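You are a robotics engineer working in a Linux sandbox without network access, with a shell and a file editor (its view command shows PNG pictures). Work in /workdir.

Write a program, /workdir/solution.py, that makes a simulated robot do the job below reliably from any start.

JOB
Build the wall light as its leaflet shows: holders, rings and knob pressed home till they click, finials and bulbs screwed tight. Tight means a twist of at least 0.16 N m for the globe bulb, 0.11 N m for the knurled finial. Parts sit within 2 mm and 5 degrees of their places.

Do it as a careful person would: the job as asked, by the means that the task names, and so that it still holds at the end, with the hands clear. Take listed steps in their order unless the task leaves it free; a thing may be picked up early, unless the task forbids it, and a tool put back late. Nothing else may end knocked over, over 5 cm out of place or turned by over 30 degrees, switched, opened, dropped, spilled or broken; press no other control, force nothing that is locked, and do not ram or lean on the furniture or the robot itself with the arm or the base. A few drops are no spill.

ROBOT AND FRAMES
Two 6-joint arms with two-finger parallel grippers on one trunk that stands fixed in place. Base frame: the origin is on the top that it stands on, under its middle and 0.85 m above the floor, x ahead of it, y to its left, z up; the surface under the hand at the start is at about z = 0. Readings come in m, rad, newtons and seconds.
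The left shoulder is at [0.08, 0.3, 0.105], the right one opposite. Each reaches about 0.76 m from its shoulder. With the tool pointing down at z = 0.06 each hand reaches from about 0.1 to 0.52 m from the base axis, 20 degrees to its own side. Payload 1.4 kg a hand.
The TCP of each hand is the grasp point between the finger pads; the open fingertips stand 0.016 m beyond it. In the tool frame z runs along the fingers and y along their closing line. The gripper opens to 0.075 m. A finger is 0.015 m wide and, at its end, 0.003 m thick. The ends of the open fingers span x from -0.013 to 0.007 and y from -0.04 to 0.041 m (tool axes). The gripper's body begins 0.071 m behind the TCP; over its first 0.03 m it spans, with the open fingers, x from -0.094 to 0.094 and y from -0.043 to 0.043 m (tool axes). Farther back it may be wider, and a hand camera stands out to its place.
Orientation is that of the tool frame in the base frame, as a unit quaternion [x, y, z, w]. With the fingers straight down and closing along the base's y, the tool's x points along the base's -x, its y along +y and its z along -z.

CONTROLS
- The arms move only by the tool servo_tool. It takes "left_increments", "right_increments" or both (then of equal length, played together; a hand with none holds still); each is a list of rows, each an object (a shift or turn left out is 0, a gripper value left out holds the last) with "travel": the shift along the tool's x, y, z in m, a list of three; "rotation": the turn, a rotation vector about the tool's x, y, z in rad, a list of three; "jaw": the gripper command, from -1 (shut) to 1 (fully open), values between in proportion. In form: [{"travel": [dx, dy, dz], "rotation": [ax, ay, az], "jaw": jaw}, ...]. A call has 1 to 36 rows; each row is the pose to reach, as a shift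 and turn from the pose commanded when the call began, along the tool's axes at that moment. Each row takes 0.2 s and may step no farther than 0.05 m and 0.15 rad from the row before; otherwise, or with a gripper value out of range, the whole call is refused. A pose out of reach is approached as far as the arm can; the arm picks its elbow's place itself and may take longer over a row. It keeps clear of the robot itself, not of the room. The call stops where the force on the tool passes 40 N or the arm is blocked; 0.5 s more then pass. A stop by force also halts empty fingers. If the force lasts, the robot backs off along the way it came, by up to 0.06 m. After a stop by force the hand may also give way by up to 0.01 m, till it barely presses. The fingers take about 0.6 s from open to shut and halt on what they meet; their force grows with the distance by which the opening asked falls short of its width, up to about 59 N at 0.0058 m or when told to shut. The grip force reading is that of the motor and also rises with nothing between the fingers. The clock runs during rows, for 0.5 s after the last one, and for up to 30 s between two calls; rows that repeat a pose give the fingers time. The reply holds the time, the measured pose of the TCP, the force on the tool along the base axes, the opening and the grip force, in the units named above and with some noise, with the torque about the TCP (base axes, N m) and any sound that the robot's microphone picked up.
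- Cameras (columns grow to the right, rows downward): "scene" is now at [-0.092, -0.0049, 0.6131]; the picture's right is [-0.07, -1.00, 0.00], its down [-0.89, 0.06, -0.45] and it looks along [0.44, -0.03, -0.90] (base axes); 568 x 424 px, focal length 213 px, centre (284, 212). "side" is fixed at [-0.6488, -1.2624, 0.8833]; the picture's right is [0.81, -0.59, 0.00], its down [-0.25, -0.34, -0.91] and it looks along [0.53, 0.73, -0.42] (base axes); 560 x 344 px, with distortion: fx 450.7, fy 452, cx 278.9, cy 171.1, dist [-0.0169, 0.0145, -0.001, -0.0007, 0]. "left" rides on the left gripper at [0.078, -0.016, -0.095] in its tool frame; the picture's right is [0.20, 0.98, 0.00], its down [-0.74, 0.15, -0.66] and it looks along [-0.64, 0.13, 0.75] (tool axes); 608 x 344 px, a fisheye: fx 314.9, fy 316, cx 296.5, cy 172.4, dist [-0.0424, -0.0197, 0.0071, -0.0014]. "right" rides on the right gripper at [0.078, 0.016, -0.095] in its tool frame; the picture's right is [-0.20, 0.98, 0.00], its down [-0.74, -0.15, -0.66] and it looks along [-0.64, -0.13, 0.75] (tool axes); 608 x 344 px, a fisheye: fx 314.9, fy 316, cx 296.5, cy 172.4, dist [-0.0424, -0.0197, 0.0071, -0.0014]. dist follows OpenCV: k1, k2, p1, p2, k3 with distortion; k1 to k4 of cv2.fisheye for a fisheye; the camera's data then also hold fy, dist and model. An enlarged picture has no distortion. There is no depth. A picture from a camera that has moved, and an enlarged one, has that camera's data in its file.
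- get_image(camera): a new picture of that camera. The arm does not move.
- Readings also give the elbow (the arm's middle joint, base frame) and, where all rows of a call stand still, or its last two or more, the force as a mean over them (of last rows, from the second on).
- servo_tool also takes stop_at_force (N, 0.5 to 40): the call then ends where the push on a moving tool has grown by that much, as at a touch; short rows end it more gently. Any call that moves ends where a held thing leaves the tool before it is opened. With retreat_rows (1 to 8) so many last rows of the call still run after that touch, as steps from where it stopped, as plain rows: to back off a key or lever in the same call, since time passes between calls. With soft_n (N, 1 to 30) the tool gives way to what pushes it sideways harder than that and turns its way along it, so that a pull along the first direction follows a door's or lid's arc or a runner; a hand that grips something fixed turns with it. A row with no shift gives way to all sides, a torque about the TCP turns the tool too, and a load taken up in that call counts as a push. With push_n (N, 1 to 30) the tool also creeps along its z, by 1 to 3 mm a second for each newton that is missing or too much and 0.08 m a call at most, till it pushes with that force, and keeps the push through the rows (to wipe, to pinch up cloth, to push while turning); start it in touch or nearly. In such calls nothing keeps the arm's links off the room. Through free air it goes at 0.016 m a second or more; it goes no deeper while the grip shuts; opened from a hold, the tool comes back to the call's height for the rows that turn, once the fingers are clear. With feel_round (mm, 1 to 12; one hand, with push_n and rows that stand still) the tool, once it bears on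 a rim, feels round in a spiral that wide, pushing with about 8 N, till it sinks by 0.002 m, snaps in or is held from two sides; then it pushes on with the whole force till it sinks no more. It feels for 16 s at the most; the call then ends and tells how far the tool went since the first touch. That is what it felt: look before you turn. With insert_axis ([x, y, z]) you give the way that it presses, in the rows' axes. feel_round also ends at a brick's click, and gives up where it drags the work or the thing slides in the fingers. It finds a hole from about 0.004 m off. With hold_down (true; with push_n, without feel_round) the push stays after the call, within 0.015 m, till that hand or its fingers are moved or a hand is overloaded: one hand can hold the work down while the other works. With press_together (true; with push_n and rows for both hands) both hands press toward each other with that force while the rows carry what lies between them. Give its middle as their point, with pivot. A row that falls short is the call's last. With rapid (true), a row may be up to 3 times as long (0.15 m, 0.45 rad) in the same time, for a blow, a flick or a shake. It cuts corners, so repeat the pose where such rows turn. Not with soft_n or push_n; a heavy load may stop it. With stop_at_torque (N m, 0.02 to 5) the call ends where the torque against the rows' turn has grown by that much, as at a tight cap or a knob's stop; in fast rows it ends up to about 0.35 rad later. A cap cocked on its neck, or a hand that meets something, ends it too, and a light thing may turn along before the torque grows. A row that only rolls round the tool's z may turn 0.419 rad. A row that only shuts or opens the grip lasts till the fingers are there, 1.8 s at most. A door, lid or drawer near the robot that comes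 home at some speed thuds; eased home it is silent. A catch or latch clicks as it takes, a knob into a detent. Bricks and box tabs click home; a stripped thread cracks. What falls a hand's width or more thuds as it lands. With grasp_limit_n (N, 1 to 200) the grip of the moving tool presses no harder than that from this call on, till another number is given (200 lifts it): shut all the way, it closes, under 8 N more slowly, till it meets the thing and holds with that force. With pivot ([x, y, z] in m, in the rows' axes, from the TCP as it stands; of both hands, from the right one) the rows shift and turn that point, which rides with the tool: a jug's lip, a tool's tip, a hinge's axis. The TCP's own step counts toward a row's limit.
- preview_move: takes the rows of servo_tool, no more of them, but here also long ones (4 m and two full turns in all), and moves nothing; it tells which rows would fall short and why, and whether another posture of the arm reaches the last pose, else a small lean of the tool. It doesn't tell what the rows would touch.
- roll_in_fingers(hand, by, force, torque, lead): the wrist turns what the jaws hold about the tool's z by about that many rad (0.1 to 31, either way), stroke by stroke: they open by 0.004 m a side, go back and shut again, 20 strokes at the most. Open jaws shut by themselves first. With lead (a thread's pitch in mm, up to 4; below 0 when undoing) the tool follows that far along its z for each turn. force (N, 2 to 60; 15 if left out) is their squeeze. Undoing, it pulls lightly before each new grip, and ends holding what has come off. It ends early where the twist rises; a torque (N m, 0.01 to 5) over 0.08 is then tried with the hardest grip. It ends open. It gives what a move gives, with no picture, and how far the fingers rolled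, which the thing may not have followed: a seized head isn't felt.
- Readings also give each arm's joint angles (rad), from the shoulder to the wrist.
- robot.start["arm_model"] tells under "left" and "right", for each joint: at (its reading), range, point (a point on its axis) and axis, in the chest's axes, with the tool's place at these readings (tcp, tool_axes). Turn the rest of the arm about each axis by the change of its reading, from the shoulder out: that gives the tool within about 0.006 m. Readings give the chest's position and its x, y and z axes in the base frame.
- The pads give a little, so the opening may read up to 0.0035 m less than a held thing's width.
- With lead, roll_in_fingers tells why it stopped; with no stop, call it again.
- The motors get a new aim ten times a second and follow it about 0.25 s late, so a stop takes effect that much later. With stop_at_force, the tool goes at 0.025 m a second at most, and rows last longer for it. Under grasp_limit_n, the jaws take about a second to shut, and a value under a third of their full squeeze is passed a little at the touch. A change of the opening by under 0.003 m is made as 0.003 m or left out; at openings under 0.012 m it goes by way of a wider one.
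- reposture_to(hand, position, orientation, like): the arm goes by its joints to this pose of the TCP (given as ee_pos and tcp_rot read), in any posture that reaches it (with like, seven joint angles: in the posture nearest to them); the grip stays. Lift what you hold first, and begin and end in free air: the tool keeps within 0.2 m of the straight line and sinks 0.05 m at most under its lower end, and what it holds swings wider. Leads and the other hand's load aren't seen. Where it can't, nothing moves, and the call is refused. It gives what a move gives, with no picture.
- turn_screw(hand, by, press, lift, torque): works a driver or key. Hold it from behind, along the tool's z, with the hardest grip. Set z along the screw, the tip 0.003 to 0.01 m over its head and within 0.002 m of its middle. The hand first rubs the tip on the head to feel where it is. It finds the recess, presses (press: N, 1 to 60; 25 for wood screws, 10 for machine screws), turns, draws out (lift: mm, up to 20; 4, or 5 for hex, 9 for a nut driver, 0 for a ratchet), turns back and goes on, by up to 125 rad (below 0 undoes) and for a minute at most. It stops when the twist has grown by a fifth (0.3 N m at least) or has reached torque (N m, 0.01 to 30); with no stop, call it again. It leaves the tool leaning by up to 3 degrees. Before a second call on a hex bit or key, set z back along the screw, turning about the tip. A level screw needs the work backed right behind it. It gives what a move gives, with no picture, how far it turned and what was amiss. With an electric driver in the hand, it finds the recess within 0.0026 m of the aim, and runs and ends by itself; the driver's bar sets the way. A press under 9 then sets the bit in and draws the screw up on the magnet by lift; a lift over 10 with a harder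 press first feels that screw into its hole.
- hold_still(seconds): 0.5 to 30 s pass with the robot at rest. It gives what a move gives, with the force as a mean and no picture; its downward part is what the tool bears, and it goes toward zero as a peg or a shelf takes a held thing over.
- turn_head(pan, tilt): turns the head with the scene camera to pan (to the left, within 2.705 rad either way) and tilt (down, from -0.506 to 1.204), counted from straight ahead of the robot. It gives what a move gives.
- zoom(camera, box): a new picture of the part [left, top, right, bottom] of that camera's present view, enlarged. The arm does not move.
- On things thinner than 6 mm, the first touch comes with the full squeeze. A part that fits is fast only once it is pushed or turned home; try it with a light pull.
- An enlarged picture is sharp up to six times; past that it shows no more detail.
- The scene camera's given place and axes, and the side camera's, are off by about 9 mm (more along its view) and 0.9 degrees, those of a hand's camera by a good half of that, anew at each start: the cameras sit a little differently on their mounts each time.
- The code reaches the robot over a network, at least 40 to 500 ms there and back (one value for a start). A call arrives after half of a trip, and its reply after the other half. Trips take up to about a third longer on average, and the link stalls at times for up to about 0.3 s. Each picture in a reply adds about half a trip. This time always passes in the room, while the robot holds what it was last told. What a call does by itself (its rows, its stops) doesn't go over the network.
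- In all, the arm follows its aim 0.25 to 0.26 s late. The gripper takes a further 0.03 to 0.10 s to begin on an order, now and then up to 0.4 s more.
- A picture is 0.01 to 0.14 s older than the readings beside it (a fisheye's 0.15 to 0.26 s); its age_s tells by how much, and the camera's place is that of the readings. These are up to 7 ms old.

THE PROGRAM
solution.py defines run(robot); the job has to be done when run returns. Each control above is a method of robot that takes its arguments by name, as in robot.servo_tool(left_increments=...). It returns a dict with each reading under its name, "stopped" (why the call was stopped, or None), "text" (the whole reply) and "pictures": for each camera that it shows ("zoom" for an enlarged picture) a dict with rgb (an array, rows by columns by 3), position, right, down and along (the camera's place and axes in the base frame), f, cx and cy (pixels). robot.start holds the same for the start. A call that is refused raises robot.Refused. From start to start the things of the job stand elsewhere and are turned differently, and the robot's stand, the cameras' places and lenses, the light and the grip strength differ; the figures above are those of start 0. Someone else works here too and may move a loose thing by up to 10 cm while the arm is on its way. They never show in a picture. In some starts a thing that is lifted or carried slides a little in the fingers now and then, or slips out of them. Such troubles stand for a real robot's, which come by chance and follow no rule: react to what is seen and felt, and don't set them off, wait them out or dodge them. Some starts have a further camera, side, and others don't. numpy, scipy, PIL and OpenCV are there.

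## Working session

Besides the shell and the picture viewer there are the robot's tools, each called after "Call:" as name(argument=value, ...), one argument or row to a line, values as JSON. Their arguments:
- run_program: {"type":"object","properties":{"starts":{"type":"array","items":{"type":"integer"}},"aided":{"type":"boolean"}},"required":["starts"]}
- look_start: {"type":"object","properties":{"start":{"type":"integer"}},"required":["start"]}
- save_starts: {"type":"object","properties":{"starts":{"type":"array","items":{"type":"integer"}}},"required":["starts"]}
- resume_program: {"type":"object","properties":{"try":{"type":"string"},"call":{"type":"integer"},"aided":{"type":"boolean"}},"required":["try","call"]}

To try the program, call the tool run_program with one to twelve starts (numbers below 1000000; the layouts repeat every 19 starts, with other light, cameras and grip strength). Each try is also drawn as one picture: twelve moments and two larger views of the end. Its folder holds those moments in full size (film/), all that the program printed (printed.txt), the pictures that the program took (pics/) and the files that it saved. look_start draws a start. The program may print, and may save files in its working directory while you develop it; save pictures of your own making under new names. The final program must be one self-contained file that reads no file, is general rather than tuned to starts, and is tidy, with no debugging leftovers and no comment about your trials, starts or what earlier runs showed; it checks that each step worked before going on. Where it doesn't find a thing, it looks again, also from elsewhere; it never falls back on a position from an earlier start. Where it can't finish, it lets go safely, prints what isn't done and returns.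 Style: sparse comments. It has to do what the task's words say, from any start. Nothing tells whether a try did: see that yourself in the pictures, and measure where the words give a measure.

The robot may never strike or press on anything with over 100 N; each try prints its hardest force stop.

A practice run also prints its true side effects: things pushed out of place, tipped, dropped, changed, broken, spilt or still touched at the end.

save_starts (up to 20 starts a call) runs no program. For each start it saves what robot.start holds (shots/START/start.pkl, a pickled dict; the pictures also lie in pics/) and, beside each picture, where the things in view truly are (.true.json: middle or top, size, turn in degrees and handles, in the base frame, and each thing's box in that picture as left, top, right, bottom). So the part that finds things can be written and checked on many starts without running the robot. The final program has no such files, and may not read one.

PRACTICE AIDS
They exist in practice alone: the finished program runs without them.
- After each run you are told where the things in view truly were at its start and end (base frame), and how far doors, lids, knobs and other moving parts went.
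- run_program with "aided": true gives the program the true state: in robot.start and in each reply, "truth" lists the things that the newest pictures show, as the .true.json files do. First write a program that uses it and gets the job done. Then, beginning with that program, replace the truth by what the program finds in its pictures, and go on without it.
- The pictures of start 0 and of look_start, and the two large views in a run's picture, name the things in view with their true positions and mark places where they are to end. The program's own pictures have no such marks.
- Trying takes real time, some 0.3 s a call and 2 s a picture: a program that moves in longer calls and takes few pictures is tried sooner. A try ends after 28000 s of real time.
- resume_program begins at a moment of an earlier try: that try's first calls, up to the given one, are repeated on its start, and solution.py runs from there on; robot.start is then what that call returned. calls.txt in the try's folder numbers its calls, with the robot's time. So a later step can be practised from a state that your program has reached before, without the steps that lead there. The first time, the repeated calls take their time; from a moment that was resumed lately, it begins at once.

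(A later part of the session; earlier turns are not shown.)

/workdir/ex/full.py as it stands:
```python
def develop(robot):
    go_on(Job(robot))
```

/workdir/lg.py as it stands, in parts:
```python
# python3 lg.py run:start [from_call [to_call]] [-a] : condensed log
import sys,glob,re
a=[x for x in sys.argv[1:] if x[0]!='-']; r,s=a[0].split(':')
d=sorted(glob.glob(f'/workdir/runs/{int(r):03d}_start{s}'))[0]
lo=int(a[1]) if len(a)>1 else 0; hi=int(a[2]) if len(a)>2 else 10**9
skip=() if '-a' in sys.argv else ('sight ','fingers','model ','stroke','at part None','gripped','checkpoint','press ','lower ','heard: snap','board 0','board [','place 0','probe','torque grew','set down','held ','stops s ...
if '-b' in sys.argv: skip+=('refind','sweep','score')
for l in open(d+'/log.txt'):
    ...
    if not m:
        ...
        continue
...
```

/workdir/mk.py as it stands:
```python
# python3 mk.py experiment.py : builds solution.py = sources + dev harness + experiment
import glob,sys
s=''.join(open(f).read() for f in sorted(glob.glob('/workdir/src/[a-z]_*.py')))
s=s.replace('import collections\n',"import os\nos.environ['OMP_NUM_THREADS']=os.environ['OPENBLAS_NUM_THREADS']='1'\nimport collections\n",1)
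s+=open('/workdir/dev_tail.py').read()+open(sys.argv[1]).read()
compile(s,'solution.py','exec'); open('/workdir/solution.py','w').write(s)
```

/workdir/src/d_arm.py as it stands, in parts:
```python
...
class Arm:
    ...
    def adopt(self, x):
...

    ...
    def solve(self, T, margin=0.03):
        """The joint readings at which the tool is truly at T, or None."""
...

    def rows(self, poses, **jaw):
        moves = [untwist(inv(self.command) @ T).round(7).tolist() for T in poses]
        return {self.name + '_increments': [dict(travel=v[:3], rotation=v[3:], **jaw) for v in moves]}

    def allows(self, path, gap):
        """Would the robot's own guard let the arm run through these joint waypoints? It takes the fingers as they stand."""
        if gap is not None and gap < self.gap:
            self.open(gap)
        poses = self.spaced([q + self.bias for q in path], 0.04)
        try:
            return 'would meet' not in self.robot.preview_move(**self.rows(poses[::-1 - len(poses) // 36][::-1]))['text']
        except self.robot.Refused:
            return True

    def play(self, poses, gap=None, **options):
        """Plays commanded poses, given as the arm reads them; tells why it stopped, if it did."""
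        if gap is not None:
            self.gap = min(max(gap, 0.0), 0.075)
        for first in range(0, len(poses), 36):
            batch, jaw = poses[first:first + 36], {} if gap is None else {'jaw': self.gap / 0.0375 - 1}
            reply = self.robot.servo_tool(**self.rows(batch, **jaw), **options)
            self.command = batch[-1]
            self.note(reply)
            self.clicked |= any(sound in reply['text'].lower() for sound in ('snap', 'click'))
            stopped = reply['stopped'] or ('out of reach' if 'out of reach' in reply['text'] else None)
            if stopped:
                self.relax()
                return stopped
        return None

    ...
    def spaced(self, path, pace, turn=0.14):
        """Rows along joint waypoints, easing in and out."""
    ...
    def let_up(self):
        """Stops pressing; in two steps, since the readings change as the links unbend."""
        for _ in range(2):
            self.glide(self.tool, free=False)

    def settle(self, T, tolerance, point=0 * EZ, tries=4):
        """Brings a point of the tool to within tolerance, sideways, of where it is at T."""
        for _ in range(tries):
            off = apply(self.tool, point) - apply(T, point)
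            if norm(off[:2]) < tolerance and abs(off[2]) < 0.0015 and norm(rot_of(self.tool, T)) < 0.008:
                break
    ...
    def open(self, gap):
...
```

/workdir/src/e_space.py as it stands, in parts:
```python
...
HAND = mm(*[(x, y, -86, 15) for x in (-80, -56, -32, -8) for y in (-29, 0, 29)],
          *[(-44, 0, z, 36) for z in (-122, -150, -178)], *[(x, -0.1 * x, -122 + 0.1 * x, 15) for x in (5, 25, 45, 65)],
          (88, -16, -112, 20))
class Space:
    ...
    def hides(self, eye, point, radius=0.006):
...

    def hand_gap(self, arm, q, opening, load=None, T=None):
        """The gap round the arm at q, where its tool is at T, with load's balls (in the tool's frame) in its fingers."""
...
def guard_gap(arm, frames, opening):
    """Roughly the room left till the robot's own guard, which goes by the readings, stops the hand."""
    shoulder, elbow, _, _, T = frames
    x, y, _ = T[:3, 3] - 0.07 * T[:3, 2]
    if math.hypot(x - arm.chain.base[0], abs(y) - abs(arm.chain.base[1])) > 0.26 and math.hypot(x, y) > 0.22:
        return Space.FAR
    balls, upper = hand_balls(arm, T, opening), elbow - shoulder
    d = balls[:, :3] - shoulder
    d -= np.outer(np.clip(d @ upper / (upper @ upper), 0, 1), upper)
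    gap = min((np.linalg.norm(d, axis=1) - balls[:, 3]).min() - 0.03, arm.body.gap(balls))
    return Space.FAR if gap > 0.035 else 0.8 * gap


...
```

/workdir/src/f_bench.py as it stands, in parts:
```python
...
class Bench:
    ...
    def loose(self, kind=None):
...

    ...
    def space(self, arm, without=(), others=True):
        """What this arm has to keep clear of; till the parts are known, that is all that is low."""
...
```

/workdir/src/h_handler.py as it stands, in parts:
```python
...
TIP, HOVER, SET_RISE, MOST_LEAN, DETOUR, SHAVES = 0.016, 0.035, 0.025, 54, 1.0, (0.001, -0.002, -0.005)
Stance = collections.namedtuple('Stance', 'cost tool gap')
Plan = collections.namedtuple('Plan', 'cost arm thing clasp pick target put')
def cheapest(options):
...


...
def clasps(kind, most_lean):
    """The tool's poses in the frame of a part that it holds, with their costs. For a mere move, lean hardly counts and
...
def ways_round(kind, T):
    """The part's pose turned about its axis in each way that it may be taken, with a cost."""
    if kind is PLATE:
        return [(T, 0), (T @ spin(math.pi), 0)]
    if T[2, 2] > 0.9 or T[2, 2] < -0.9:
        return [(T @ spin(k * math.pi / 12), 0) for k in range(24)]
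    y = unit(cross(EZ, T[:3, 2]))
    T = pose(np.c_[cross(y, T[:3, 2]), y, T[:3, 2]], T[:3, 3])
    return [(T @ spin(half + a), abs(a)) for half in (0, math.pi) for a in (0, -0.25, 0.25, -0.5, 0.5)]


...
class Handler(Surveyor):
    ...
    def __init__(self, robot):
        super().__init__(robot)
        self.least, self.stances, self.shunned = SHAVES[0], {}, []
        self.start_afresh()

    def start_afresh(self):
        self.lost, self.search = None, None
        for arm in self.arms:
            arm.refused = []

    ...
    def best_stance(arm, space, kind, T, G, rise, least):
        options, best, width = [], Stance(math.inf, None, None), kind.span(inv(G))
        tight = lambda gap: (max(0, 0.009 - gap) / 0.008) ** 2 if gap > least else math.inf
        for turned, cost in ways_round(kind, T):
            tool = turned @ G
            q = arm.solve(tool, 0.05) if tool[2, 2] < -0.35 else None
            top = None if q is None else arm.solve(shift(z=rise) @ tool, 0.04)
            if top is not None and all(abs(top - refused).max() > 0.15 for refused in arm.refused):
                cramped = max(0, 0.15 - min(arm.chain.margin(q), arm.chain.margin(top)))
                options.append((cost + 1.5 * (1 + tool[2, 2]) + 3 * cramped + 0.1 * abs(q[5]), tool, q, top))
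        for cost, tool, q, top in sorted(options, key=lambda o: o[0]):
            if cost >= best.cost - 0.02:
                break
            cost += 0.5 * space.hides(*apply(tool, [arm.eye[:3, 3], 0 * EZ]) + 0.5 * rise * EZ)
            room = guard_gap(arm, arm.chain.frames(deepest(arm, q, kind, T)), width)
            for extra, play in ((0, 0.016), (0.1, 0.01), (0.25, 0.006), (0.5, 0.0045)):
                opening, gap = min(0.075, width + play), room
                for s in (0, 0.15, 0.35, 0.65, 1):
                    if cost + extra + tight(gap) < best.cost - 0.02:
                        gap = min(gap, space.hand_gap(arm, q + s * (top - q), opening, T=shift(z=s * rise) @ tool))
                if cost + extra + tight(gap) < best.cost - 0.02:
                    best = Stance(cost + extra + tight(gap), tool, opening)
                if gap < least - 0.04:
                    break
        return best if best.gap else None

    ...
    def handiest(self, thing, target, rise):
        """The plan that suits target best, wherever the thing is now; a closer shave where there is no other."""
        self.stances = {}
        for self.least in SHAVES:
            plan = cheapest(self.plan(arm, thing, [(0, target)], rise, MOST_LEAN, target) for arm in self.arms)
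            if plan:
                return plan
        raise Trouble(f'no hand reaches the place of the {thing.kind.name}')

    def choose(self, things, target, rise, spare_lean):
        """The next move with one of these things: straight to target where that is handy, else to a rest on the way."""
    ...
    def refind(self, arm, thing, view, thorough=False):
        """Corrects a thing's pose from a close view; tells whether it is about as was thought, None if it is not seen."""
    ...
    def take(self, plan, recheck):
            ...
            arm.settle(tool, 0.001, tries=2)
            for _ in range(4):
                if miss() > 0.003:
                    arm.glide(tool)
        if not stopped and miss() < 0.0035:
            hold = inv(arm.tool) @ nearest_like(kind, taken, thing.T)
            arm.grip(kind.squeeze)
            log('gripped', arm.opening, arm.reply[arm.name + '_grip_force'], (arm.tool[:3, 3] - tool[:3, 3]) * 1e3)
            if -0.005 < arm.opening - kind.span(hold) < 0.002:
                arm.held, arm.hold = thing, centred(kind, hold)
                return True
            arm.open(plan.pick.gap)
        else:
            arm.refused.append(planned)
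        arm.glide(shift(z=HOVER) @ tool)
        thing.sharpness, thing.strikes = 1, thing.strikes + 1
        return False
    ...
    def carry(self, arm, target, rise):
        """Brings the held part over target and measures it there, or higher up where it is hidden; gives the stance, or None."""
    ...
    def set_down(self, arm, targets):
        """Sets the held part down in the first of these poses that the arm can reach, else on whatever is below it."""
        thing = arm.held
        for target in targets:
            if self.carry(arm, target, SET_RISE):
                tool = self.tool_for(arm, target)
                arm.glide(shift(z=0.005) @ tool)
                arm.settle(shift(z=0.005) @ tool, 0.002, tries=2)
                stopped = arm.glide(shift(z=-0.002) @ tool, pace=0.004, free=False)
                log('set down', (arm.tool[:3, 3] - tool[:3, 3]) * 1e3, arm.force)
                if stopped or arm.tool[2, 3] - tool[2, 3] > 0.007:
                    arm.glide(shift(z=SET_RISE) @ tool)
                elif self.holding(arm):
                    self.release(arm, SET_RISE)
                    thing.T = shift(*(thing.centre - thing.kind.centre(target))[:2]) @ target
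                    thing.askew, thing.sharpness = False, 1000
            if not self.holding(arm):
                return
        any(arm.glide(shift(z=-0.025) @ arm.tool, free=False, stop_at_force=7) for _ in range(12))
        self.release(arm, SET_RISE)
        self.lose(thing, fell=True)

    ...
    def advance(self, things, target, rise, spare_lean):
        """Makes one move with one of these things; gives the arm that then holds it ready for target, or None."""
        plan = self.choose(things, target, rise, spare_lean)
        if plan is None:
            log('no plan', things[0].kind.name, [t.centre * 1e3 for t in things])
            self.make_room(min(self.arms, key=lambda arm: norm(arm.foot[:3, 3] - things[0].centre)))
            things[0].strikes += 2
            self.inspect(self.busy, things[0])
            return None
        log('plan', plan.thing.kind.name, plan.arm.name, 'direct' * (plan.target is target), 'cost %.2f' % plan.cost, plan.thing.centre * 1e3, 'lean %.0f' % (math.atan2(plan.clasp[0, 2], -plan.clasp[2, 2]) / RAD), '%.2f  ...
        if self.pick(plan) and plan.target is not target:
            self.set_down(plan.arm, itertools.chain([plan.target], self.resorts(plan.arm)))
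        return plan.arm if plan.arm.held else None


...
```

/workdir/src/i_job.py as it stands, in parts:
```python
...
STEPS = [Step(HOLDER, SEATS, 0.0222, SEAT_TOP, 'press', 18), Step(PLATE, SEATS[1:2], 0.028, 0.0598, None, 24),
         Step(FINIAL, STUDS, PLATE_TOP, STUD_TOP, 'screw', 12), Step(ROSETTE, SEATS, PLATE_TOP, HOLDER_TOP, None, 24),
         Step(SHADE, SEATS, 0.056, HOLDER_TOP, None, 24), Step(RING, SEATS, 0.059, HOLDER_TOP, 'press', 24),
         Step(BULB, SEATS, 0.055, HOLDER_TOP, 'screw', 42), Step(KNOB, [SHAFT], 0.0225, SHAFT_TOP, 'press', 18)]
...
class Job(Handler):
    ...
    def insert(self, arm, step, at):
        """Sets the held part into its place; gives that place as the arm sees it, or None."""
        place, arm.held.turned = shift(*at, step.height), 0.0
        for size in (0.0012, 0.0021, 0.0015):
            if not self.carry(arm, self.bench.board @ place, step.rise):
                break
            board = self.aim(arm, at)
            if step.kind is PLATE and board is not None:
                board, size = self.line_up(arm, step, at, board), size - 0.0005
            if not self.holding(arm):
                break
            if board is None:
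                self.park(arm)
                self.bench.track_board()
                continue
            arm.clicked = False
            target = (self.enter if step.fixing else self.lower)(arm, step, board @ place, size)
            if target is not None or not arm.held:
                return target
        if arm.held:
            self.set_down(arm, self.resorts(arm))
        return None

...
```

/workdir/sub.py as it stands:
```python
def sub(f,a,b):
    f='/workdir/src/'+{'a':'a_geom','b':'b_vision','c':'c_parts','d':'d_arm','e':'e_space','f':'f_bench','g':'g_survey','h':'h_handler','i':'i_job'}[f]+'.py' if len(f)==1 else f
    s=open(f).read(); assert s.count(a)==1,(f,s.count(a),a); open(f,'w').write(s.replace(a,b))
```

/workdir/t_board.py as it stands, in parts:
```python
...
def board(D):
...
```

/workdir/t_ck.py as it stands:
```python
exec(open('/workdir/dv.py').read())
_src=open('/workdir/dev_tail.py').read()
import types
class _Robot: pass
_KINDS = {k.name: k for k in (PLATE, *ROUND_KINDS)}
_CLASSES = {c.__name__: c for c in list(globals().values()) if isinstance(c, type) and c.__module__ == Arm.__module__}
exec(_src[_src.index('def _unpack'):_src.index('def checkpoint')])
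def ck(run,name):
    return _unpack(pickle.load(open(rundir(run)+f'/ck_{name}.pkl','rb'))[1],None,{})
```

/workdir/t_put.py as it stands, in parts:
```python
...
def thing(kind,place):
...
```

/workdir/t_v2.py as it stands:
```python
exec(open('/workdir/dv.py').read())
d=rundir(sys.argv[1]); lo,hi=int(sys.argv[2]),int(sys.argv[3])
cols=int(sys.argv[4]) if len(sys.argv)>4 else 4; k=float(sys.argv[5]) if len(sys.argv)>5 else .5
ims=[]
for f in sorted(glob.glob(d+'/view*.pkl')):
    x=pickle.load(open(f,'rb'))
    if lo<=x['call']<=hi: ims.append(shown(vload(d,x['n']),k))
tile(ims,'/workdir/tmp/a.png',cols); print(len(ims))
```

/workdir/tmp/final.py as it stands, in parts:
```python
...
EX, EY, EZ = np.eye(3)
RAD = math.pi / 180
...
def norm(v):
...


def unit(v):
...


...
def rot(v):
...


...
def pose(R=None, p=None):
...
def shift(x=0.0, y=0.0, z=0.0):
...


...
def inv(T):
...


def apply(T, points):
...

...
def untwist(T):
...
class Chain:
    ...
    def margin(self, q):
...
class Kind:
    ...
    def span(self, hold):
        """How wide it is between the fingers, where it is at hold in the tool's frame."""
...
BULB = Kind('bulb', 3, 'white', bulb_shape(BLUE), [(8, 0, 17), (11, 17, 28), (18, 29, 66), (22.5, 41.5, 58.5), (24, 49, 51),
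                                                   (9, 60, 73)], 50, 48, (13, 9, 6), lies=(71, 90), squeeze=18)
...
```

```bash
cd /workdir && cat > tmp/e1.py <<'E'
exec(open('sub.py').read())
sub('h',"""            cost += 0.5 * space.hides(*apply(tool, [arm.eye[:3, 3], 0 * EZ]) + 0.5 * rise * EZ)
""","""            if space.hand_gap(arm, q, width, T=tool) < least:
                continue
            cost += 0.5 * space.hides(*apply(tool, [arm.eye[:3, 3], 0 * EZ]) + 0.5 * rise * EZ)
""")
sub('h',"if -0.005 < arm.opening - kind.span(hold) < 0.002:","if -0.005 < arm.opening - kind.span(hold) < 0.0003:")
sub('h',"for a in (0, -0.25, 0.25, -0.5, 0.5)]","for a in (0, -0.25, 0.25, -0.5, 0.5, -0.62, 0.62)]")
sub('e',"""    d = balls[:, :3] - shoulder
""","""    balls[len(HAND):, 3] *= 1.8
    d = balls[:, :3] - shoulder
""")
sub('d',"""        poses = self.spaced([q + self.bias for q in path], 0.04)
        try:
            return 'would meet' not in self.robot.preview_move(**self.rows(poses[::-1 - len(poses) // 36][::-1]))['text']
""","""        poses = self.spaced([q + self.bias for q in path], 0.04)
        moves = self.moves(poses[::-1 - len(poses) // 36][::-1])
        # a preview takes a rotation vector that flips over at half a turn for a whole turn back
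        for last, move in zip(moves, moves[1:]):
            if norm((move - last)[3:]) > math.pi:
                move[3:] -= 2 * math.pi * unit(move[3:])
        try:
            return 'would meet' not in self.robot.preview_move(**self.rows(moves))['text']
""")
sub('d',"""    def rows(self, poses, **jaw):
        moves = [untwist(inv(self.command) @ T).round(7).tolist() for T in poses]
        return {self.name + '_increments': [dict(travel=v[:3], rotation=v[3:], **jaw) for v in moves]}
""","""    def moves(self, poses):
        return np.array([untwist(inv(self.command) @ T) for T in poses])

    def rows(self, moves, **jaw):
        return {self.name + '_increments': [dict(travel=v[:3], rotation=v[3:], **jaw) for v in moves.round(7).tolist()]}
""")
sub('d',"self.robot.servo_tool(**self.rows(batch, **jaw), **options)","self.robot.servo_tool(**self.rows(self.moves(batch), **jaw), **options)")
E
python3 tmp/e1.py; python3 mk.py ex/full.py; python3 tmp/r131.py; grep -h "preview_move" runs/04[2-8]_*/log.txt | grep -v 046 | grep -c "and [3-6]\.[0-9]* rad"; python3 lg.py 48:95 780 1130| grep -v "stroke\|release\|sweep" | cut -c1-170 | head -60
```

```text
[-2.2758 -4.7918 -3.3357  0.4713 -1.4861 -2.3953]
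lean 60 cost 4.46 2.26 roll 0.25 gap 0.031 -0.002 guard [3.2, 3.9] [-0.65 -0.01  2.51  1.15  1.47  0.69] [-0.65 -0.1   2.43  1.32  1.47  0.7 ]
lean -78 cost 6.90 3.00 roll -0.62 gap 0.031 -0.002 guard [5.2, 5.9] [ 0.25 -0.05  2.46  1.31  1.41 -1.58] [ 0.25 -0.13  2.37  1.48  1.41 -1.58]
lean 72 cost 6.93 2.67 roll 0.50 gap 0.031 -0.002 guard [7.1, 7.8] [-0.35 -0.01  2.47  1.21  1.62  1.05] [-0.35 -0.09  2.38  1.38  1.62  1.05]
lean 78 cost 7.01 2.78 roll 0.62 gap 0.031 -0.002 guard [7.2, 8.0] [-0.21  0.05  2.43  1.25  1.69  1.2 ] [-0.21 -0.04  2.35  1.42  1.69  1.2 ]
lean -90 cost 7.03 3.13 roll -0.62 gap 0.031 -0.002 guard [3.7, 4.4] [ 0.47 -0.05  2.48  1.28  1.49 -1.4 ] [ 0.47 -0.13  2.39  1.45  1.49 -1.4 ]
lean 84 cost 7.17 2.92 roll 0.50 gap 0.031 -0.002 guard [6.3, 6.9] [-0.16 -0.13  2.49  1.22  1.7   1.21] [-0.16 -0.2   2.39  1.39  1.7   1.21]
lean -102 cost 7.22 3.27 roll -0.50 gap 0.029500000000000002 -0.002 guard [-0.7, 0.9] [ 0.72 -0.13  2.54  1.23  1.58 -1.17] [ 0.72 -0.21  2.44  1.4   1.58 -1.17]
lean 96 cost 8.04 3.26 roll 0.50 gap 0.029500000000000002 -0.002 guard [5.3, 5.8] [ 0.07 -0.19  2.51  1.24  1.8   1.4 ] [ 0.07 -0.26  2.4   1.41  1.8   1.4 ]
lean 108 cost 9.27 3.72 roll 0.62 gap 0.029500000000000002 -0.002 guard [6.5, 7.3] [ 0.31 -0.05  2.47  1.3   1.89  1.62] [ 0.31 -0.13  2.38  1.47  1.89  1.62]
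lean 54 cost 5.52 3.47 roll 0.00 gap 0.031 -0.005 guard [-2.6, -1.8] [-0.85  0.    2.54  1.13  1.35  0.38] [-0.85 -0.1   2.46  1.31  1.34  0.38]
lean 114 cost 8.44 4.35 roll 0.62 gap 0.031 -0.005 guard [5.3, 6.0] [ 0.42 -0.03  2.47  1.32  1.93  1.71] [ 0.42 -0.12  2.38  1.49  1.93  1.71]
lean 114 cost 8.44 4.35 roll 0.62 gap 0.031 -0.005 guard [5.3, 6.0] [ 0.42 -0.03  2.47  1.32  1.93  1.71] [ 0.42 -0.12  2.38  1.49  1.93  1.71]
34
793 DONE ring (0.0, 0.013) True
793 plan ring right direct cost 2.09 [349.82 -295.54 13.17] lean 18 0.26 0.050 1.52 0.038 [390.98 -72.07 67.] 0.001
795 refind ring [0.97] [1.33 -0.82 -0.11] [0. 0. 1.] True
819 DONE ring (0.08, 0.013) True
819 plan bulb right direct cost 0.46 [407.18 -302.14 56.98] lean 18 0.07 0.064 0.08 0.064 [355.93 84.44 105.] 0.001
821 refind bulb [0.9] [2.62 -1.2 -1.44] [0.13 -0.01 0.99] True
836 plan bulb right direct cost 0.42 [408.38 -303.01 55.54] lean 18 0.03 0.064 0.08 0.064 [355.93 84.44 105.] 0.001
838 refind bulb [0.93] [1.39 0.2 0.05] [0.1 0. 0.99] True
855 plan bulb right direct cost 0.43 [411.04 -302.94 55.59] lean 18 0.03 0.064 0.08 0.064 [355.93 84.44 105.] 0.001
857 refind bulb [0.95] [-1.5 -0.4 -0.18] [0.09 0.02 1.] True
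872 plan bulb right direct cost 0.43 [409.12 -302.76 55.41] lean 18 0.04 0.064 0.08 0.064 [355.93 84.44 105.] 0.001
874 refind bulb [0.93] [0.08 -0.51 -0.5] [0.08 0.02 1.] True
891 plan bulb right direct cost 0.43 [409.62 -303.23 54.91] lean 18 0.04 0.064 0.08 0.064 [355.93 84.44 105.] 0.001
893 refind bulb [0.96] [-0.49 0.06 0.1] [0.09 -0.02 1.] True
908 plan bulb right direct cost 0.43 [410.74 -302.88 55.01] lean 18 0.04 0.064 0.08 0.064 [355.93 84.44 105.] 0.001
910 refind bulb [0.93] [-1.35 -0.44 0.33] [0.09 -0.01 1.] True
926 plan bulb right direct cost 0.43 [410.21 -303.37 55.34] lean 18 0.04 0.064 0.08 0.064 [355.93 84.44 105.] 0.001
928 refind bulb [0.97] [-0.94 0.43 0.31] [0.09 -0.01 1.] True
944 plan bulb right direct cost 0.43 [409.45 -303.13 55.65] lean 18 0.04 0.064 0.08 0.064 [355.93 84.44 105.] 0.001
946 refind bulb [0.93] [-0.04 0.75 -0.13] [0.09 -0. 1.] True
961 plan bulb right direct cost 0.43 [412.09 -302.52 55.52] lean 18 0.04 0.064 0.08 0.064 [355.93 84.44 105.] 0.001
963 refind bulb [0.97] [-2.8 -0.7 0.04] [0.09 -0.01 1.] True
979  * servo_tool None ["right hand out of reach, approached as far as the arm can: row 1 (row 1: the arm can't take that pose from this posture; short by
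981 plan bulb right direct cost 0.43 [412.59 -303.18 55.56] lean 18 0.04 0.064 0.08 0.064 [355.93 84.44 105.] 0.001
983 refind bulb [0.98] [-3.19 -0.22 -0.01] [0.09 -0.01 1.] True
999 plan bulb right direct cost 0.43 [412.65 -303.34 55.55] lean 18 0.04 0.064 0.08 0.064 [355.93 84.44 105.] 0.001
1001 refind bulb [0.97] [-3.48 0.19 0.08] [0.05 0. 1.] True
1074 DONE bulb (-0.08, 0.013) True
1074 plan bulb right cost 3.80 [438.97 -233.24 30.53] lean 72 1.01 0.064 0.18 0.064 [340. -364.1 29.02] 0.001
1076 refind bulb [0.9, 0.9] [2.96 -0.29 -1.1] [0.02 -0.94 0.35] True
1078 refind bulb [0.95] [-0.09 0.03 0.24] [0.02 -0.94 0.33] True
1091 plan bulb right direct cost 1.23 [340.22 -365.26 29.02] lean 30 0.50 0.064 0.21 0.064 [374.39 6.02 105.] 0.001
1093 refind bulb [0.95, 0.95] [-4. -0.77 0.68] [-0.18 0.92 0.36] True
1095 refind bulb [0.94] [-0.52 0.74 -0.37] [-0.18 0.92 0.35] True
```

```bash
cd /workdir && awk '$1>=819 && $1<=856 || $1>=999 && $1<=1030' runs/048_start95/log.txt | cut -c1-170; python3 t_v2.py 48:95 820 840 6 0.3
```

```text
 819 1818.7 118.8 board 0.62 601 [-0.21 -0.45  0.61 -3.14  0.71  0.72]
 819 1818.7 118.9 place 0.83 156 (array([-0.07,  0.61, -0.31,  9.85,  1.53, -0.  ]), array([-0.05,  0.45]))
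 819 1818.7 118.9 DONE ring (0.08, 0.013) True
 819 1818.7 118.9 == checkpoint ring2 call 819
 819 1818.7 119.3 plan bulb right direct cost 0.46 [ 407.18 -302.14   56.98] lean 18 0.07 0.064 0.08 0.064 [355.93  84.44 105.  ] 0.001
 821 1824.5 121.1 refind bulb [np.float64(0.9)] [ 2.62 -1.2  -1.44] [ 0.13 -0.01  0.99] True
 824 1829.3 121.1 at part None [-0.46 -0.6  -0.36] [0.1 0.4 1.1]
 825 1831.6 121.1 gripped 0.0468 15.6 [-0.35 -0.58 -2.78]
 828 1837.9 121.6 held bulb 0.60 [ -1.02  -0.12  -1.13  -8.8  -65.35   2.74] 0.71 [  -1.05   -0.09   -1.69   -6.81 -127.26    2.11]
 830 1842.9 122.3 held bulb 0.72 [ 0.32  0.01 -0.61  0.99 -0.86 -0.18] 0.71 [ 0.36  0.   -0.68  0.62 -1.27 -0.1 ]
 834 1849.3 122.3 set down [-1.41  0.31 -1.2 ] [-0.8  0.4  2.3]
 835 1850.4 122.3 release 0.06 0.06 [-0.67 -0.11 -1.29]
 836 1852.3 122.7 plan bulb right direct cost 0.42 [ 408.38 -303.01   55.54] lean 18 0.03 0.064 0.08 0.064 [355.93  84.44 105.  ] 0.001
 838 1854.2 122.9 refind bulb [np.float64(0.93)] [1.39 0.2  0.05] [0.1  0.   0.99] True
 843 1860.8 122.9 at part None [-0.2  -0.54  1.29] [ 0.3 -0.4  1.5]
 844 1862.9 122.9 gripped 0.0468 15.8 [ 0.83 -0.6  -0.2 ]
 847 1869.2 123.5 held bulb 0.73 [   0.15   -0.09   -0.97  -15.33 -102.19    5.32] 0.74 [   0.29   -0.07   -1.24  -15.03 -103.86    5.25]
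 849 1874.3 124.2 held bulb 0.66 [ 0.3   0.02 -0.54  1.85 -2.78 -0.35] 0.66 [ 0.32  0.02 -0.57  1.85 -3.04 -0.35]
 853 1880.2 124.2 set down [ 1.26 -0.12  0.1 ] [ 0.1 -0.2  1.7]
 854 1881.1 124.2 release 0.06 0.0598 [-1.98 -0.13 -1.8 ]
 855 1883.0 124.6 plan bulb right direct cost 0.43 [ 411.04 -302.94   55.59] lean 18 0.03 0.064 0.08 0.064 [355.93  84.44 105.  ] 0.001
 999 2127.0 140.9 plan bulb right direct cost 0.43 [ 412.65 -303.34   55.55] lean 18 0.04 0.064 0.08 0.064 [355.93  84.44 105.  ] 0.001
1001 2129.1 141.5 refind bulb [np.float64(0.97)] [-3.48  0.19  0.08] [0.05 0.   1.  ] True
1004 2133.6 141.5 at part None [-0.71 -0.34  0.95] [-0.3 -0.6  1.9]
1005 2135.9 141.5 gripped 0.0466 17.0 [-0.8  -0.36 -0.11]
1008 2142.2 141.9 held bulb 0.74 [ -0.38  -0.09  -0.52  -9.62 -54.02   3.41] 0.74 [ -0.81  -0.22   0.42 -11.55 -54.53   4.04]
1009 2142.2 142.3 board 0.59 492 [ 0.94  0.34 -0.1   1.22  0.89 -1.3 ]
1014 2150.2 142.3 probe [ 1.81  1.84 21.34] [ 1.88  3.17 17.66] 18.2 [3.8 4.6 7.2]
1019 2157.0 142.3 probe [ 0.   -0.18 20.83] [ 0.22 -0.59 12.93] 18.2 [2.3 4.1 1.7]
1019 2157.0 142.3 sweep -0.8999999999999999 0.8999999999999999
1022 2163.3 142.4 stroke 51 False  [-0.34  0.72  0.79] [-0.19  0.04  0.06] 0.0466
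1028 2175.5 142.4 stroke 154 False  [ 0.14  0.66 -2.23] [-0.02  0.1   0.06] 0.0468
4
```

```bash
cd /workdir && cat > tmp/r95.py <<'E'
exec(open('t_ck.py').read())
j=ck('48:95','ring2'); j.__class__=Job; b=j.bench
for a in j.arms: a.adopt(a.x); a.refused=[]
step=STEPS[6]; target=b.board@shift(*step.places[0],step.height)
p=j.choose(b.loose(BULB),target,step.rise,step.lean); arm=p.arm
print(arm.name,p.cost,arm.solve(p.put.tool).round(2),arm.chain.low,arm.chain.high)
for d in (-0.13,-0.1,-0.05,0,0.05,0.1,0.13):
    G=shift(z=0.05)@pose(rot(EY*d))@shift(z=-0.05)@p.clasp
    for others in (False,True):
        s=j.best_stance(arm,b.space(arm,[p.thing],others),BULB,target,G,step.rise,j.least-0.004)
        print(d,others,s and (round(s.cost,2),arm.solve(s.tool).round(2)))
E
python3 tmp/r95.py; sed -n 825,836p runs/048_start95/calls.txt;  sed -n 1005,1010p runs/048_start95/calls.txt
```

```text
right 0.4606873311039025 [ 0.94  0.67  0.95  1.14  1.55 -0.04] [-2.5831 -1.5359  0.0349 -1.5359  0.0349 -2.0595] [3.0194 2.0595 3.0543 1.5359 3.1067 2.0595]
-0.13 False (np.float64(0.15), array([ 0.94,  0.51,  1.23,  0.89,  1.55, -0.04]))
-0.13 True (np.float64(0.15), array([ 0.94,  0.51,  1.23,  0.89,  1.55, -0.04]))
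-0.1 False (np.float64(0.13), array([ 0.94,  0.55,  1.17,  0.94,  1.55, -0.04]))
-0.1 True (np.float64(0.13), array([ 0.94,  0.55,  1.17,  0.94,  1.55, -0.04]))
-0.05 False (np.float64(0.1), array([ 0.94,  0.61,  1.06,  1.04,  1.55, -0.04]))
-0.05 True (np.float64(0.1), array([ 0.94,  0.61,  1.06,  1.04,  1.55, -0.04]))
0 False (np.float64(0.08), array([ 0.94,  0.67,  0.95,  1.14,  1.55, -0.04]))
0 True (np.float64(0.08), array([ 0.94,  0.67,  0.95,  1.14,  1.55, -0.04]))
0.05 False (np.float64(0.32), array([ 0.94,  0.75,  0.81,  1.25,  1.56, -0.04]))
0.05 True (np.float64(0.32), array([ 0.94,  0.75,  0.81,  1.25,  1.56, -0.04]))
0.1 False None
0.1 True None
0.13 False None
0.13 True None
825 1831.6 s servo_tool
826 1833.7 s servo_tool
827 1837.9 s servo_tool
828 1838.1 s zoom
829 1842.9 s servo_tool
830 1843.1 s zoom
831 1845.4 s servo_tool
832 1846.3 s servo_tool
833 1847.2 s servo_tool
834 1849.3 s servo_tool
835 1850.4 s servo_tool
836 1852.3 s servo_tool
1005 2135.9 s servo_tool
1006 2138.0 s servo_tool
1007 2142.2 s servo_tool
1008 2142.4 s zoom
1009 2143.0 s zoom
1010 2145.2 s servo_tool
```

View /workdir/tmp/a.png

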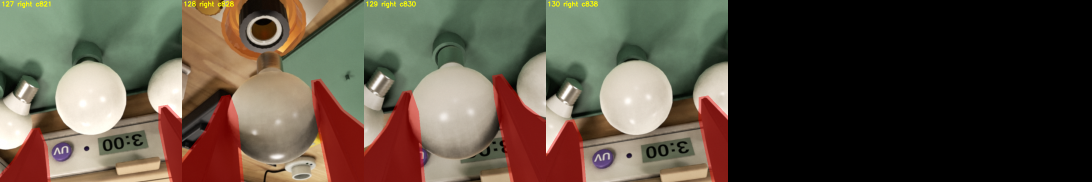

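```bash
cd /workdir && cat > tmp/e2.py <<'E'
exec(open('sub.py').read())
sub('h',"""                cramped = max(0, 0.15 - min(arm.chain.margin(q), arm.chain.margin(top)))
""","""                cramped = max(0, 0.15 - min(arm.chain.margin(q), arm.chain.margin(top)), (STRETCHED - top[2]) / 2)
""")
sub('h',"""Stance = collections""","""STRETCHED = 0.85
Stance = collections""")
sub('h',"""        self.least, self.stances, self.shunned = SHAVES[0], {}, []
        self.start_afresh()

    def start_afresh(self):
        self.lost, self.search = None, None
        for arm in self.arms:
""","""        self.least, self.stances, self.shunned = SHAVES[0], {}, []
        self.lost, self.search = None, None

    def forget_refusals(self):
        for arm in self.arms:
""")
sub('h',"""        self.stances = {}
        for self.least in SHAVES:
            plan = cheapest(self.plan(arm, thing, [(0, target)], rise, MOST_LEAN, target) for arm in self.arms)
            if plan:
                return plan
""","""        for _ in range(2):
            self.stances = {}
            for self.least in SHAVES:
                plan = cheapest(self.plan(arm, thing, [(0, target)], rise, MOST_LEAN, target) for arm in self.arms)
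                if plan:
                    return plan
            self.forget_refusals()
""")
sub('h',"""            things[0].strikes += 2
""","""            things[0].strikes += 2
            self.forget_refusals()
""")
sub('i',"""        self.start_afresh()
""","""        self.lost, self.search = None, None
        self.forget_refusals()
""")
sub('i',"""            if not self.carry(arm, self.bench.board @ place, step.rise):
                break
""","""            if not self.carry(arm, self.bench.board @ place, step.rise):
                break
""")
E
python3 tmp/e2.py; python3 mk.py ex/full.py; python3 tmp/r95.py | head -1; grep -n "FAILED\|LOST\|force" runs/048_start{96,101,102,116,119}/log.txt | cut -c1-200
```

```text
right 0.6589007833025575 [ 0.94  0.67  0.95  1.14  1.55 -0.04] [-2.5831 -1.5359  0.0349 -1.5359  0.0349 -2.0595] [3.0194 2.0595 3.0543 1.5359 3.1067 2.0595]
runs/048_start96/log.txt:233: 449  918.0  66.7 FAILED finial (0.04, 0.013) False
runs/048_start101/log.txt:250: 496  937.6 101.2 LOST finial 0.0 [266.77 499.19  60.95]
runs/048_start102/log.txt:228: 458  991.5  76.1    * servo_tool stopped in row 3 (left hand): the force on the tool changed by as much as was asked; the commanded pose now lies on the row's line, as f
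runs/048_start116/log.txt:109: 178  399.1  57.3 LOST holder 0.0 [280.85 109.81 100.03]
runs/048_start116/log.txt:152: 268  586.0  82.7 LOST holder 0.0 [360.61 134.87 120.8 ]
runs/048_start116/log.txt:472: 956 2242.6 142.4 FAILED ring (0.08, 0.013) False
runs/048_start116/log.txt:567:1174 2789.3 163.6 FAILED bulb (0.08, 0.013) False
runs/048_start119/log.txt:117: 181  378.0  72.2 LOST holder 0.0 [335.02 120.97 118.94]
```

```bash
cd /workdir && cat >> tmp/r95.py <<'E'
sp=b.space(arm,[p.thing],False)
for c,G in clasps(BULB,54)[:12]:
    a=j.best_stance(arm,sp,BULB,p.thing.T,G,HOVER,0.001); s=j.best_stance(arm,sp,BULB,target,G,step.rise,0.001)
    print(round(c,2),round(math.atan2(G[0,2],-G[2,2])/RAD),a and round(a.cost,2),s and (round(s.cost,2),arm.solve(shift(z=step.rise)@s.tool)[2].round(2)))
E
python3 tmp/r95.py | tail -12; awk '$1>=420 && $1<=470' runs/048_start96/log.txt | cut -c1-170 | tail -24;  awk '$1>=440 && $1<=470' runs/048_start102/log.txt | cut -c1-170 | head -20
```

```text
0.21 12 0.03 None
0.31 18 0.07 (np.float64(0.28), np.float64(0.72))
0.36 12 0.03 None
0.4 0 0.12 None
0.42 24 0.12 (np.float64(0.13), np.float64(1.01))
0.46 18 0.07 (np.float64(0.3), np.float64(0.7))
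0.5 6 0.01 None
0.51 12 0.03 None
0.52 30 0.19 (np.float64(0.2), np.float64(1.24))
0.55 0 0.01 None
0.57 24 0.12 (np.float64(0.13), np.float64(1.01))
0.61 18 0.07 (np.float64(0.33), np.float64(0.68))
 423  875.7  65.1 at part None [-0.53  0.02 -0.02] [-0.3  0.5  1.5]
 424  877.7  65.1 gripped 0.017 25.9 [-0.45 -1.   -3.17]
 427  882.8  65.6 held finial 0.70 [-1.87  0.11 -2.92 -1.26  7.08  0.  ] 0.78 [-0.72  0.03 -4.49  4.38 -4.26 -0.01]
 429  885.7  66.0 held finial 0.80 [ 0.78  0.04 -1.11  7.83 -7.25 -0.06] 0.80 [  1.26  -0.05  -1.68   7.12 -14.33  -0.07]
 430  885.7  66.3 board 0.69 402 [ 0.01  0.73 -0.91 -1.27  2.42 -1.89]
 434  893.2  66.3 probe [ 0.25  0.03 12.02] [0.8  0.45 4.84] 9.0 [ 1.7 -0.3  3.6]
 434  893.2  66.3 sweep -0.30000000000000004 0.30000000000000004
 437  897.6  66.3 stroke 17 False  [ 0.09  0.06 -1.25] [0.12 0.03 0.03] 0.017
 441  905.4  66.3 stroke 51 False  [ 1.61 -0.34 -1.09] [-0.02 -0.02  0.05] 0.0166
 445  913.4  66.4 stroke 85 False  [ 0.12 -0.06 -0.66] [-0.06 -0.03  0.06] 0.0166
 447  916.2  66.4 release 0.027700000000000002 0.0278 [0. 0. 0.]
 449  918.0  66.6 board 0.65 429 [-0.59 -0.26 -1.16 -1.04  3.49 -2.43]
 449  918.0  66.7 place 0.77 127 (array([ 0.49,  0.04,  4.17, -7.3 ,  3.28,  0.  ]), array([0.6 , 0.27]))
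 449  918.0  66.7 FAILED finial (0.04, 0.013) False
 449  918.0  66.8 retake left [311.98 309.7   73.17]
 451  920.8  67.1 board 0.68 487 [ 0.02 -0.32 -1.15 -1.9   4.55  3.  ]
 451  920.8  67.2 place 0.67 110 (array([0.23, 0.17, 4.45, 0.12, 4.93, 0.  ]), array([0.39, 0.17]))
 456  927.7  67.2 at part None [-0.06 -0.02  0.56] [-0.2  0.7  1.8]
 457  929.5  67.2 gripped 0.0166 25.6 [-0.16  0.22 -0.57]
 457  929.5  67.2 sweep -0.4 0.8999999999999999
 460  934.0  67.2 stroke 108 False  [-0.22  0.53 -2.44] [-0.04  0.    0.08] 0.0166
 464  943.2  67.3 stroke 182 False  [-1.61  0.77 -2.16] [-0.16  0.11  0.05] 0.0166
 468  952.6  67.3 stroke 256 False  [-0.05  0.46 -0.77] [-0.05 -0.06  0.03] 0.0166
 441  953.2  70.9 board 0.7 407 [ 0.6  -0.08 -0.08  0.47 -3.34  6.09]
 441  953.2  71.0 place 0.69 96 (array([-0.07, -0.06, -0.53,  3.65, -4.03, -0.01]), array([-0.2 , -0.18]))
 441  953.2  71.0 DONE finial (-0.04, 0.013) True
 441  953.2  71.0 == checkpoint finial0 call 441
 441  953.2  74.6 plan finial left  cost 3.97 [268.36 691.56  14.79] lean 90 0.04 0.034 0.42 0.034 [100.   602.82   9.57] 0.001
 443  962.6  75.0 refind finial [np.float64(0.82), np.float64(0.67)] [ 1.45 -1.25 -1.43] [0.65 0.75 0.11] True
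 445  967.6  75.3 refind finial [np.float64(0.91)] [-0.09 -0.16 -0.01] [0.65 0.75 0.09] True
 452  976.7  75.3 at part None [ 0.36  0.03 -0.51] [4.4 6.5 1.6]
 453  978.7  75.3 gripped 0.0168 28.6 [ 0.08 -0.54 -4.47]
 456  986.4  75.9 held finial 0.77 [-1.09 -0.07 -3.2   0.01 15.87  7.29] 0.77 [-1.03 -0.07 -3.34  0.01 14.97  6.74]
 458  991.5  76.1    * servo_tool stopped in row 3 (left hand): the force on the tool changed by as much as was asked; the commanded pose now lies on the row's line, as f
 460  993.8  76.1 release 0.0297 0.0297 [-0.57  0.75  0.05]
 463  998.0  77.4 plan finial left  cost 2.37 [ 97.04 599.1    8.79] lean 54 0.45 0.034 0.63 0.034 [140.   602.82  25.  ] 0.001
 465 1002.0  77.9 refind finial [np.float64(0.81), np.float64(0.82)] [-0.15  0.54  1.53] [-0.91 -0.41  0.1 ] True
 467 1005.1  78.1 refind finial [np.float64(0.87)] [-0.87  0.78  0.29] [-0.91 -0.41  0.09] True
 470 1010.2  78.1 at part None [ 0.    0.06 -0.44] [ 0.3 -0.8  2.1]
```

```bash
cd /workdir && awk '$1>=890 && $1<=975 || $1>=1135 && $1<=1200' runs/048_start116/log.txt | cut -c1-150 | sed 's/np.float64//g; s/  */ /g' | cut -d' ' -f1,2,5- | head -90
```

```text
 890 board 0.62 471 [-0.47 0.09 1.14 -0.28 3.63 -5.75]
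 895 probe [ 0.28 1.21 15.82] [ 2.26 3.37 11.56] 14.2 [-0.8 -0.1 4. ]
 896 wiggle [7.2 2.2] [1.04 1.65 9.52] [2.6 3.5 5.6]
 901 probe [ 0.99 0.43 15.73] [ 1.49 0.24 14.08] 14.2 [1.6 2.3 4.6]
 906 probe [ 0.73 0.65 15.89] [ 0.95 0.17 14.22] 14.2 [2.1 0.3 2.2]
 911 probe [-0.2 0.24 16.35] [-0.5 0.06 14.78] 14.2 [2.1 1.4 2.7]
 916 probe [-0.89 -0.94 16.74] [-1.01 -0.72 15.3 ] 14.2 [-1. -3.2 0.1]
 921 probe [-0.9 -1.18 17.15] [-0.48 -1.81 15.66] 14.2 [2.8 3.4 3.1]
 924 held ring 0.22 [-0.21 -0.29 0.68 1.06 3.93 -0.2 ] 1.00 [ 0.07 0.02 -0.88 18.15 259.97 -3.68]
 926 held ring 0.83 [-0.04 0.04 -0.01 3.71 -0.67 -1.87] 0.83 [-0.04 0.04 -0.01 3.71 -0.79 -1.85]
 927 board 0.55 434 [ 0.83 -2.48 1.06 -0.75 4.95 -18.53]
 932 probe [-0.6 -0.66 16.61] [ 2.21 3.07 13.79] 14.2 [1.2 0.8 5.8]
 936 probe [ 0.66 0.31 17.25] [ 1.57 0.82 13.37] 14.2 [1. 2.7 7.5]
 938 probe [ 0.63 0.68 17.22] [ 1.48 1.94 13.47] 14.2 [ 1.3 -0.4 5.8]
 943 probe [-1.64 -0.11 15.29] [-2.2 -2.36 1.14] 14.2 [-0.9 -1.3 0.7]
 945 press 6 [-1.22 -1.17 -0.63] [2. 1.2 3.1] 0.0323
 946 press 12 [-1.55 -1.97 -1.28] [-2.6 -1.9 8.8] 0.0323
 947 press 18 [-2.31 -2.89 -2.6 ] [-1.1 -0.6 15.1] 0.0323
 948 press 24 [-3.53 -4.59 -4.71] [-1.7 0.8 19.9] 0.0323
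 949 press 29 [-4.66 -6.19 -9.39] [-1.1 -0.2 22.4] 0.0323
 950 press 33 [ -4.32 -7.33 -10.97] [-2. -1.3 25.7] 0.0323
 951 press 37 [ -4.51 -8.04 -11.8 ] [ 0.4 2.5 29.9] 0.0323
 954 release 0.0367 0.036 [0.25 0.22 0.36]
 954 eased 0.0367 0.036
 956 board 0.56 442 [-0.03 0.46 1.55 1.2 4.11 -6.68]
 956 place 0.69 117 (array([ 0.13, -1. , -0.75, 3.77, 0.24, 0. ]), array([ 0.14, -1.06]))
 956 FAILED ring (0.08, 0.013) False
 956 retake left [330.84 45.12 66.25]
 960 board 0.48 377 [ -1.07 0.25 0.62 0.32 -0.56 -18.85]
 960 place 0.94 177 (array([ 0.7 , -0.22, -1.31, -1.22, 5.51, -0. ]), array([ 0.79, -0.2 ]))
 967 at part None [0.03 1.35 0.57] [ 3.6 -2.4 2.7]
 970 gripped 0.0323 26.4 [-0.2 -0.29 0.99]
 972 press 6 [ 0.31 -0.06 -1.23] [-1.7 1.8 3. ] 0.032
 973 press 12 [ 0.21 -0.42 -1.46] [-1.7 1.5 7.3] 0.032
 974 press 18 [ 0.4 -0.12 -1.81] [-0.5 -0.3 15.8] 0.032
 975 press 24 [ 0.56 -0.24 -2.16] [-2.6 2.2 19.9] 0.032
1136 2712.4 bulb [(0.99), (0.99)] [ 4.32 -4.32 0.7 ] [-0.56 -0.75 0.34] True
1138 2718.7 bulb [(0.72)] [-1.93 2.44 -0.32] [-0.56 -0.75 0.34] False
1143 2726.7 part None [-0.31 -0.15 1.88] [-0.2 -0.3 1.4]
1145 2730.2 0.0462 16.3 [-0.45 -0.11 -0.74]
1148 2738.1 bulb 0.99 [-0.43 -0.2 0.25 -0. 0.01 -0. ] 0.99 [-0.43 -0.2 0.26 -0. 0. -0. ]
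1149 2738.1 0.5 291 [-0.15 -0.79 -0.06 -1.49 -1.47 -0.72]
1154 2748.1 [-1.18 -1.06 20.02] [ 0.88 0.42 15.8 ] 18.2 [2.6 1.8 1.5]
1155 2754.7 [11.2 7.7] [ 1.39 0.27 10.65] [ 0.2 1.2 -0.4]
1155 2754.7 -0.1 0.30000000000000004
1162 2766.8 22 False [-1.15 0.54 -0.18] [-0.01 -0.12 0.04] 0.0469
1166 2775.2 44 False [-1.04 1.05 -1.69] [-0.03 -0.09 0.04] 0.0469
1170 2783.6 67 False [-0.96 0.77 -0.4 ] [-0.03 -0.06 0.09] 0.0469
1172 2787.1 0.058 0.0578 [0. 0. 0.]
1174 2789.3 0.57 329 [-0.32 0.07 -0.01 -1.43 -0.76 -1.74]
1174 2789.3 0.97 115 (array([ 0.12, -0.04, 8.45, 2.39, 3.67, -0. ]), array([ 0.39, -0.21]))
1174 2789.3 bulb (0.08, 0.013) False
1174 2789.3 left [330.95 46.78 113.45]
1178 2804.1 0.55 293 [ 0.82 0.91 -0.22 -1.93 3.8 0.15]
1178 2804.1 0.93 131 (array([-0.29, -0.08, 9.12, 1. , -3.22, -0. ]), array([-0.53, -0.15]))
1184 2813.6 part None [ 0.67 0.24 -0.74] [ 4.8 -5.2 2.3]
1185 2816.3 0.0469 14.1 [-0.41 0. -0.89]
1185 2816.3 -1.7000000000000004 1.5000000000000002
1188 2825.5 163 False [-0.14 -0.3 0.76] [0.23 0.22 0.1 ] 0.0466
1194 2845.2 346 False [-1.06 -1.09 -1.58] [-0.02 0.03 0.09] 0.0469
1198 2861.9 528 False [-1.45 -1.81 0.46] [0.17 0.19 0.09] 0.0469
```

```bash
cd /workdir && cat > tmp/e3.py <<'E'
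exec(open('sub.py').read())
sub('h',"STRETCHED = 0.85\n","# the elbow's reading under which the arm has little reach to spare\nSTRETCHED = 0.95\n")
sub('h',"            if self.carry(arm, target, SET_RISE):\n","            if self.carry(arm, shift(z=0.002) @ target, SET_RISE - 0.002):\n")
sub('i',"""            if not self.carry(arm, self.bench.board @ place, step.rise):
                break
""","""            if not self.carry(arm, self.bench.board @ place, step.rise):
                arm.refused += [arm.q] if arm.held else []
                break
""")
E
python3 tmp/e3.py; python3 mk.py ex/full.py; python3 tmp/r95.py | head -1; for d in runs/04[2-8]_start*; do n=$(grep -c LOST $d/log.txt); if [ $n -gt 0 ]; then echo "$d $(grep LOST $d/log.txt | awk '{printf "%s@%s ",$5,$2}') -> $(grep 'left:' $d/log.txt | cut -c19-60)"; fi; done; grep -c "refind.*None None None" runs/04[2-8]_start*/log.txt | grep -v ":0"
```

```text
right 0.6762377886472593 [ 0.94  0.54  1.18  0.94  1.55 -0.04] [-2.5831 -1.5359  0.0349 -1.5359  0.0349 -2.0595] [3.0194 2.0595 3.0543 1.5359 3.1067 2.0595]
runs/042_start79 bulb@2461.1  -> left: []
runs/043_start40 plate@462.8  -> 
runs/043_start86 holder@199.2 holder@342.2  -> left: []
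runs/043_start93 holder@214.0 holder@517.6  -> left: []
runs/044_start109 holder@253.3  -> left: []
runs/044_start46 holder@385.6  -> left: []
runs/044_start97 holder@450.9  -> left: []
runs/045_start103 finial@1063.1  -> left: []
runs/045_start104 holder@202.8 holder@383.4  -> left: []
runs/045_start110 holder@357.1  -> left: []
runs/045_start111 holder@216.7 holder@322.4 holder@381.4 rosette@1671.1  -> left: ['1 x rosette', '3 x shade', '3 x ri
runs/045_start123 finial@516.2  -> left: []
runs/048_start101 finial@937.6  -> left: []
runs/048_start116 holder@399.1 holder@586.0  -> left: []
runs/048_start119 holder@378.0  -> left: []
runs/048_start130 rosette@932.1  -> left: ['1 x rosette', '3 x shade', '3 x ri
runs/042_start74/log.txt:1
runs/042_start78/log.txt:1
runs/043_start83/log.txt:1
runs/043_start86/log.txt:1
runs/043_start87/log.txt:2
runs/045_start103/log.txt:1
runs/045_start111/log.txt:1
runs/048_start119/log.txt:1
runs/048_start130/log.txt:2
```

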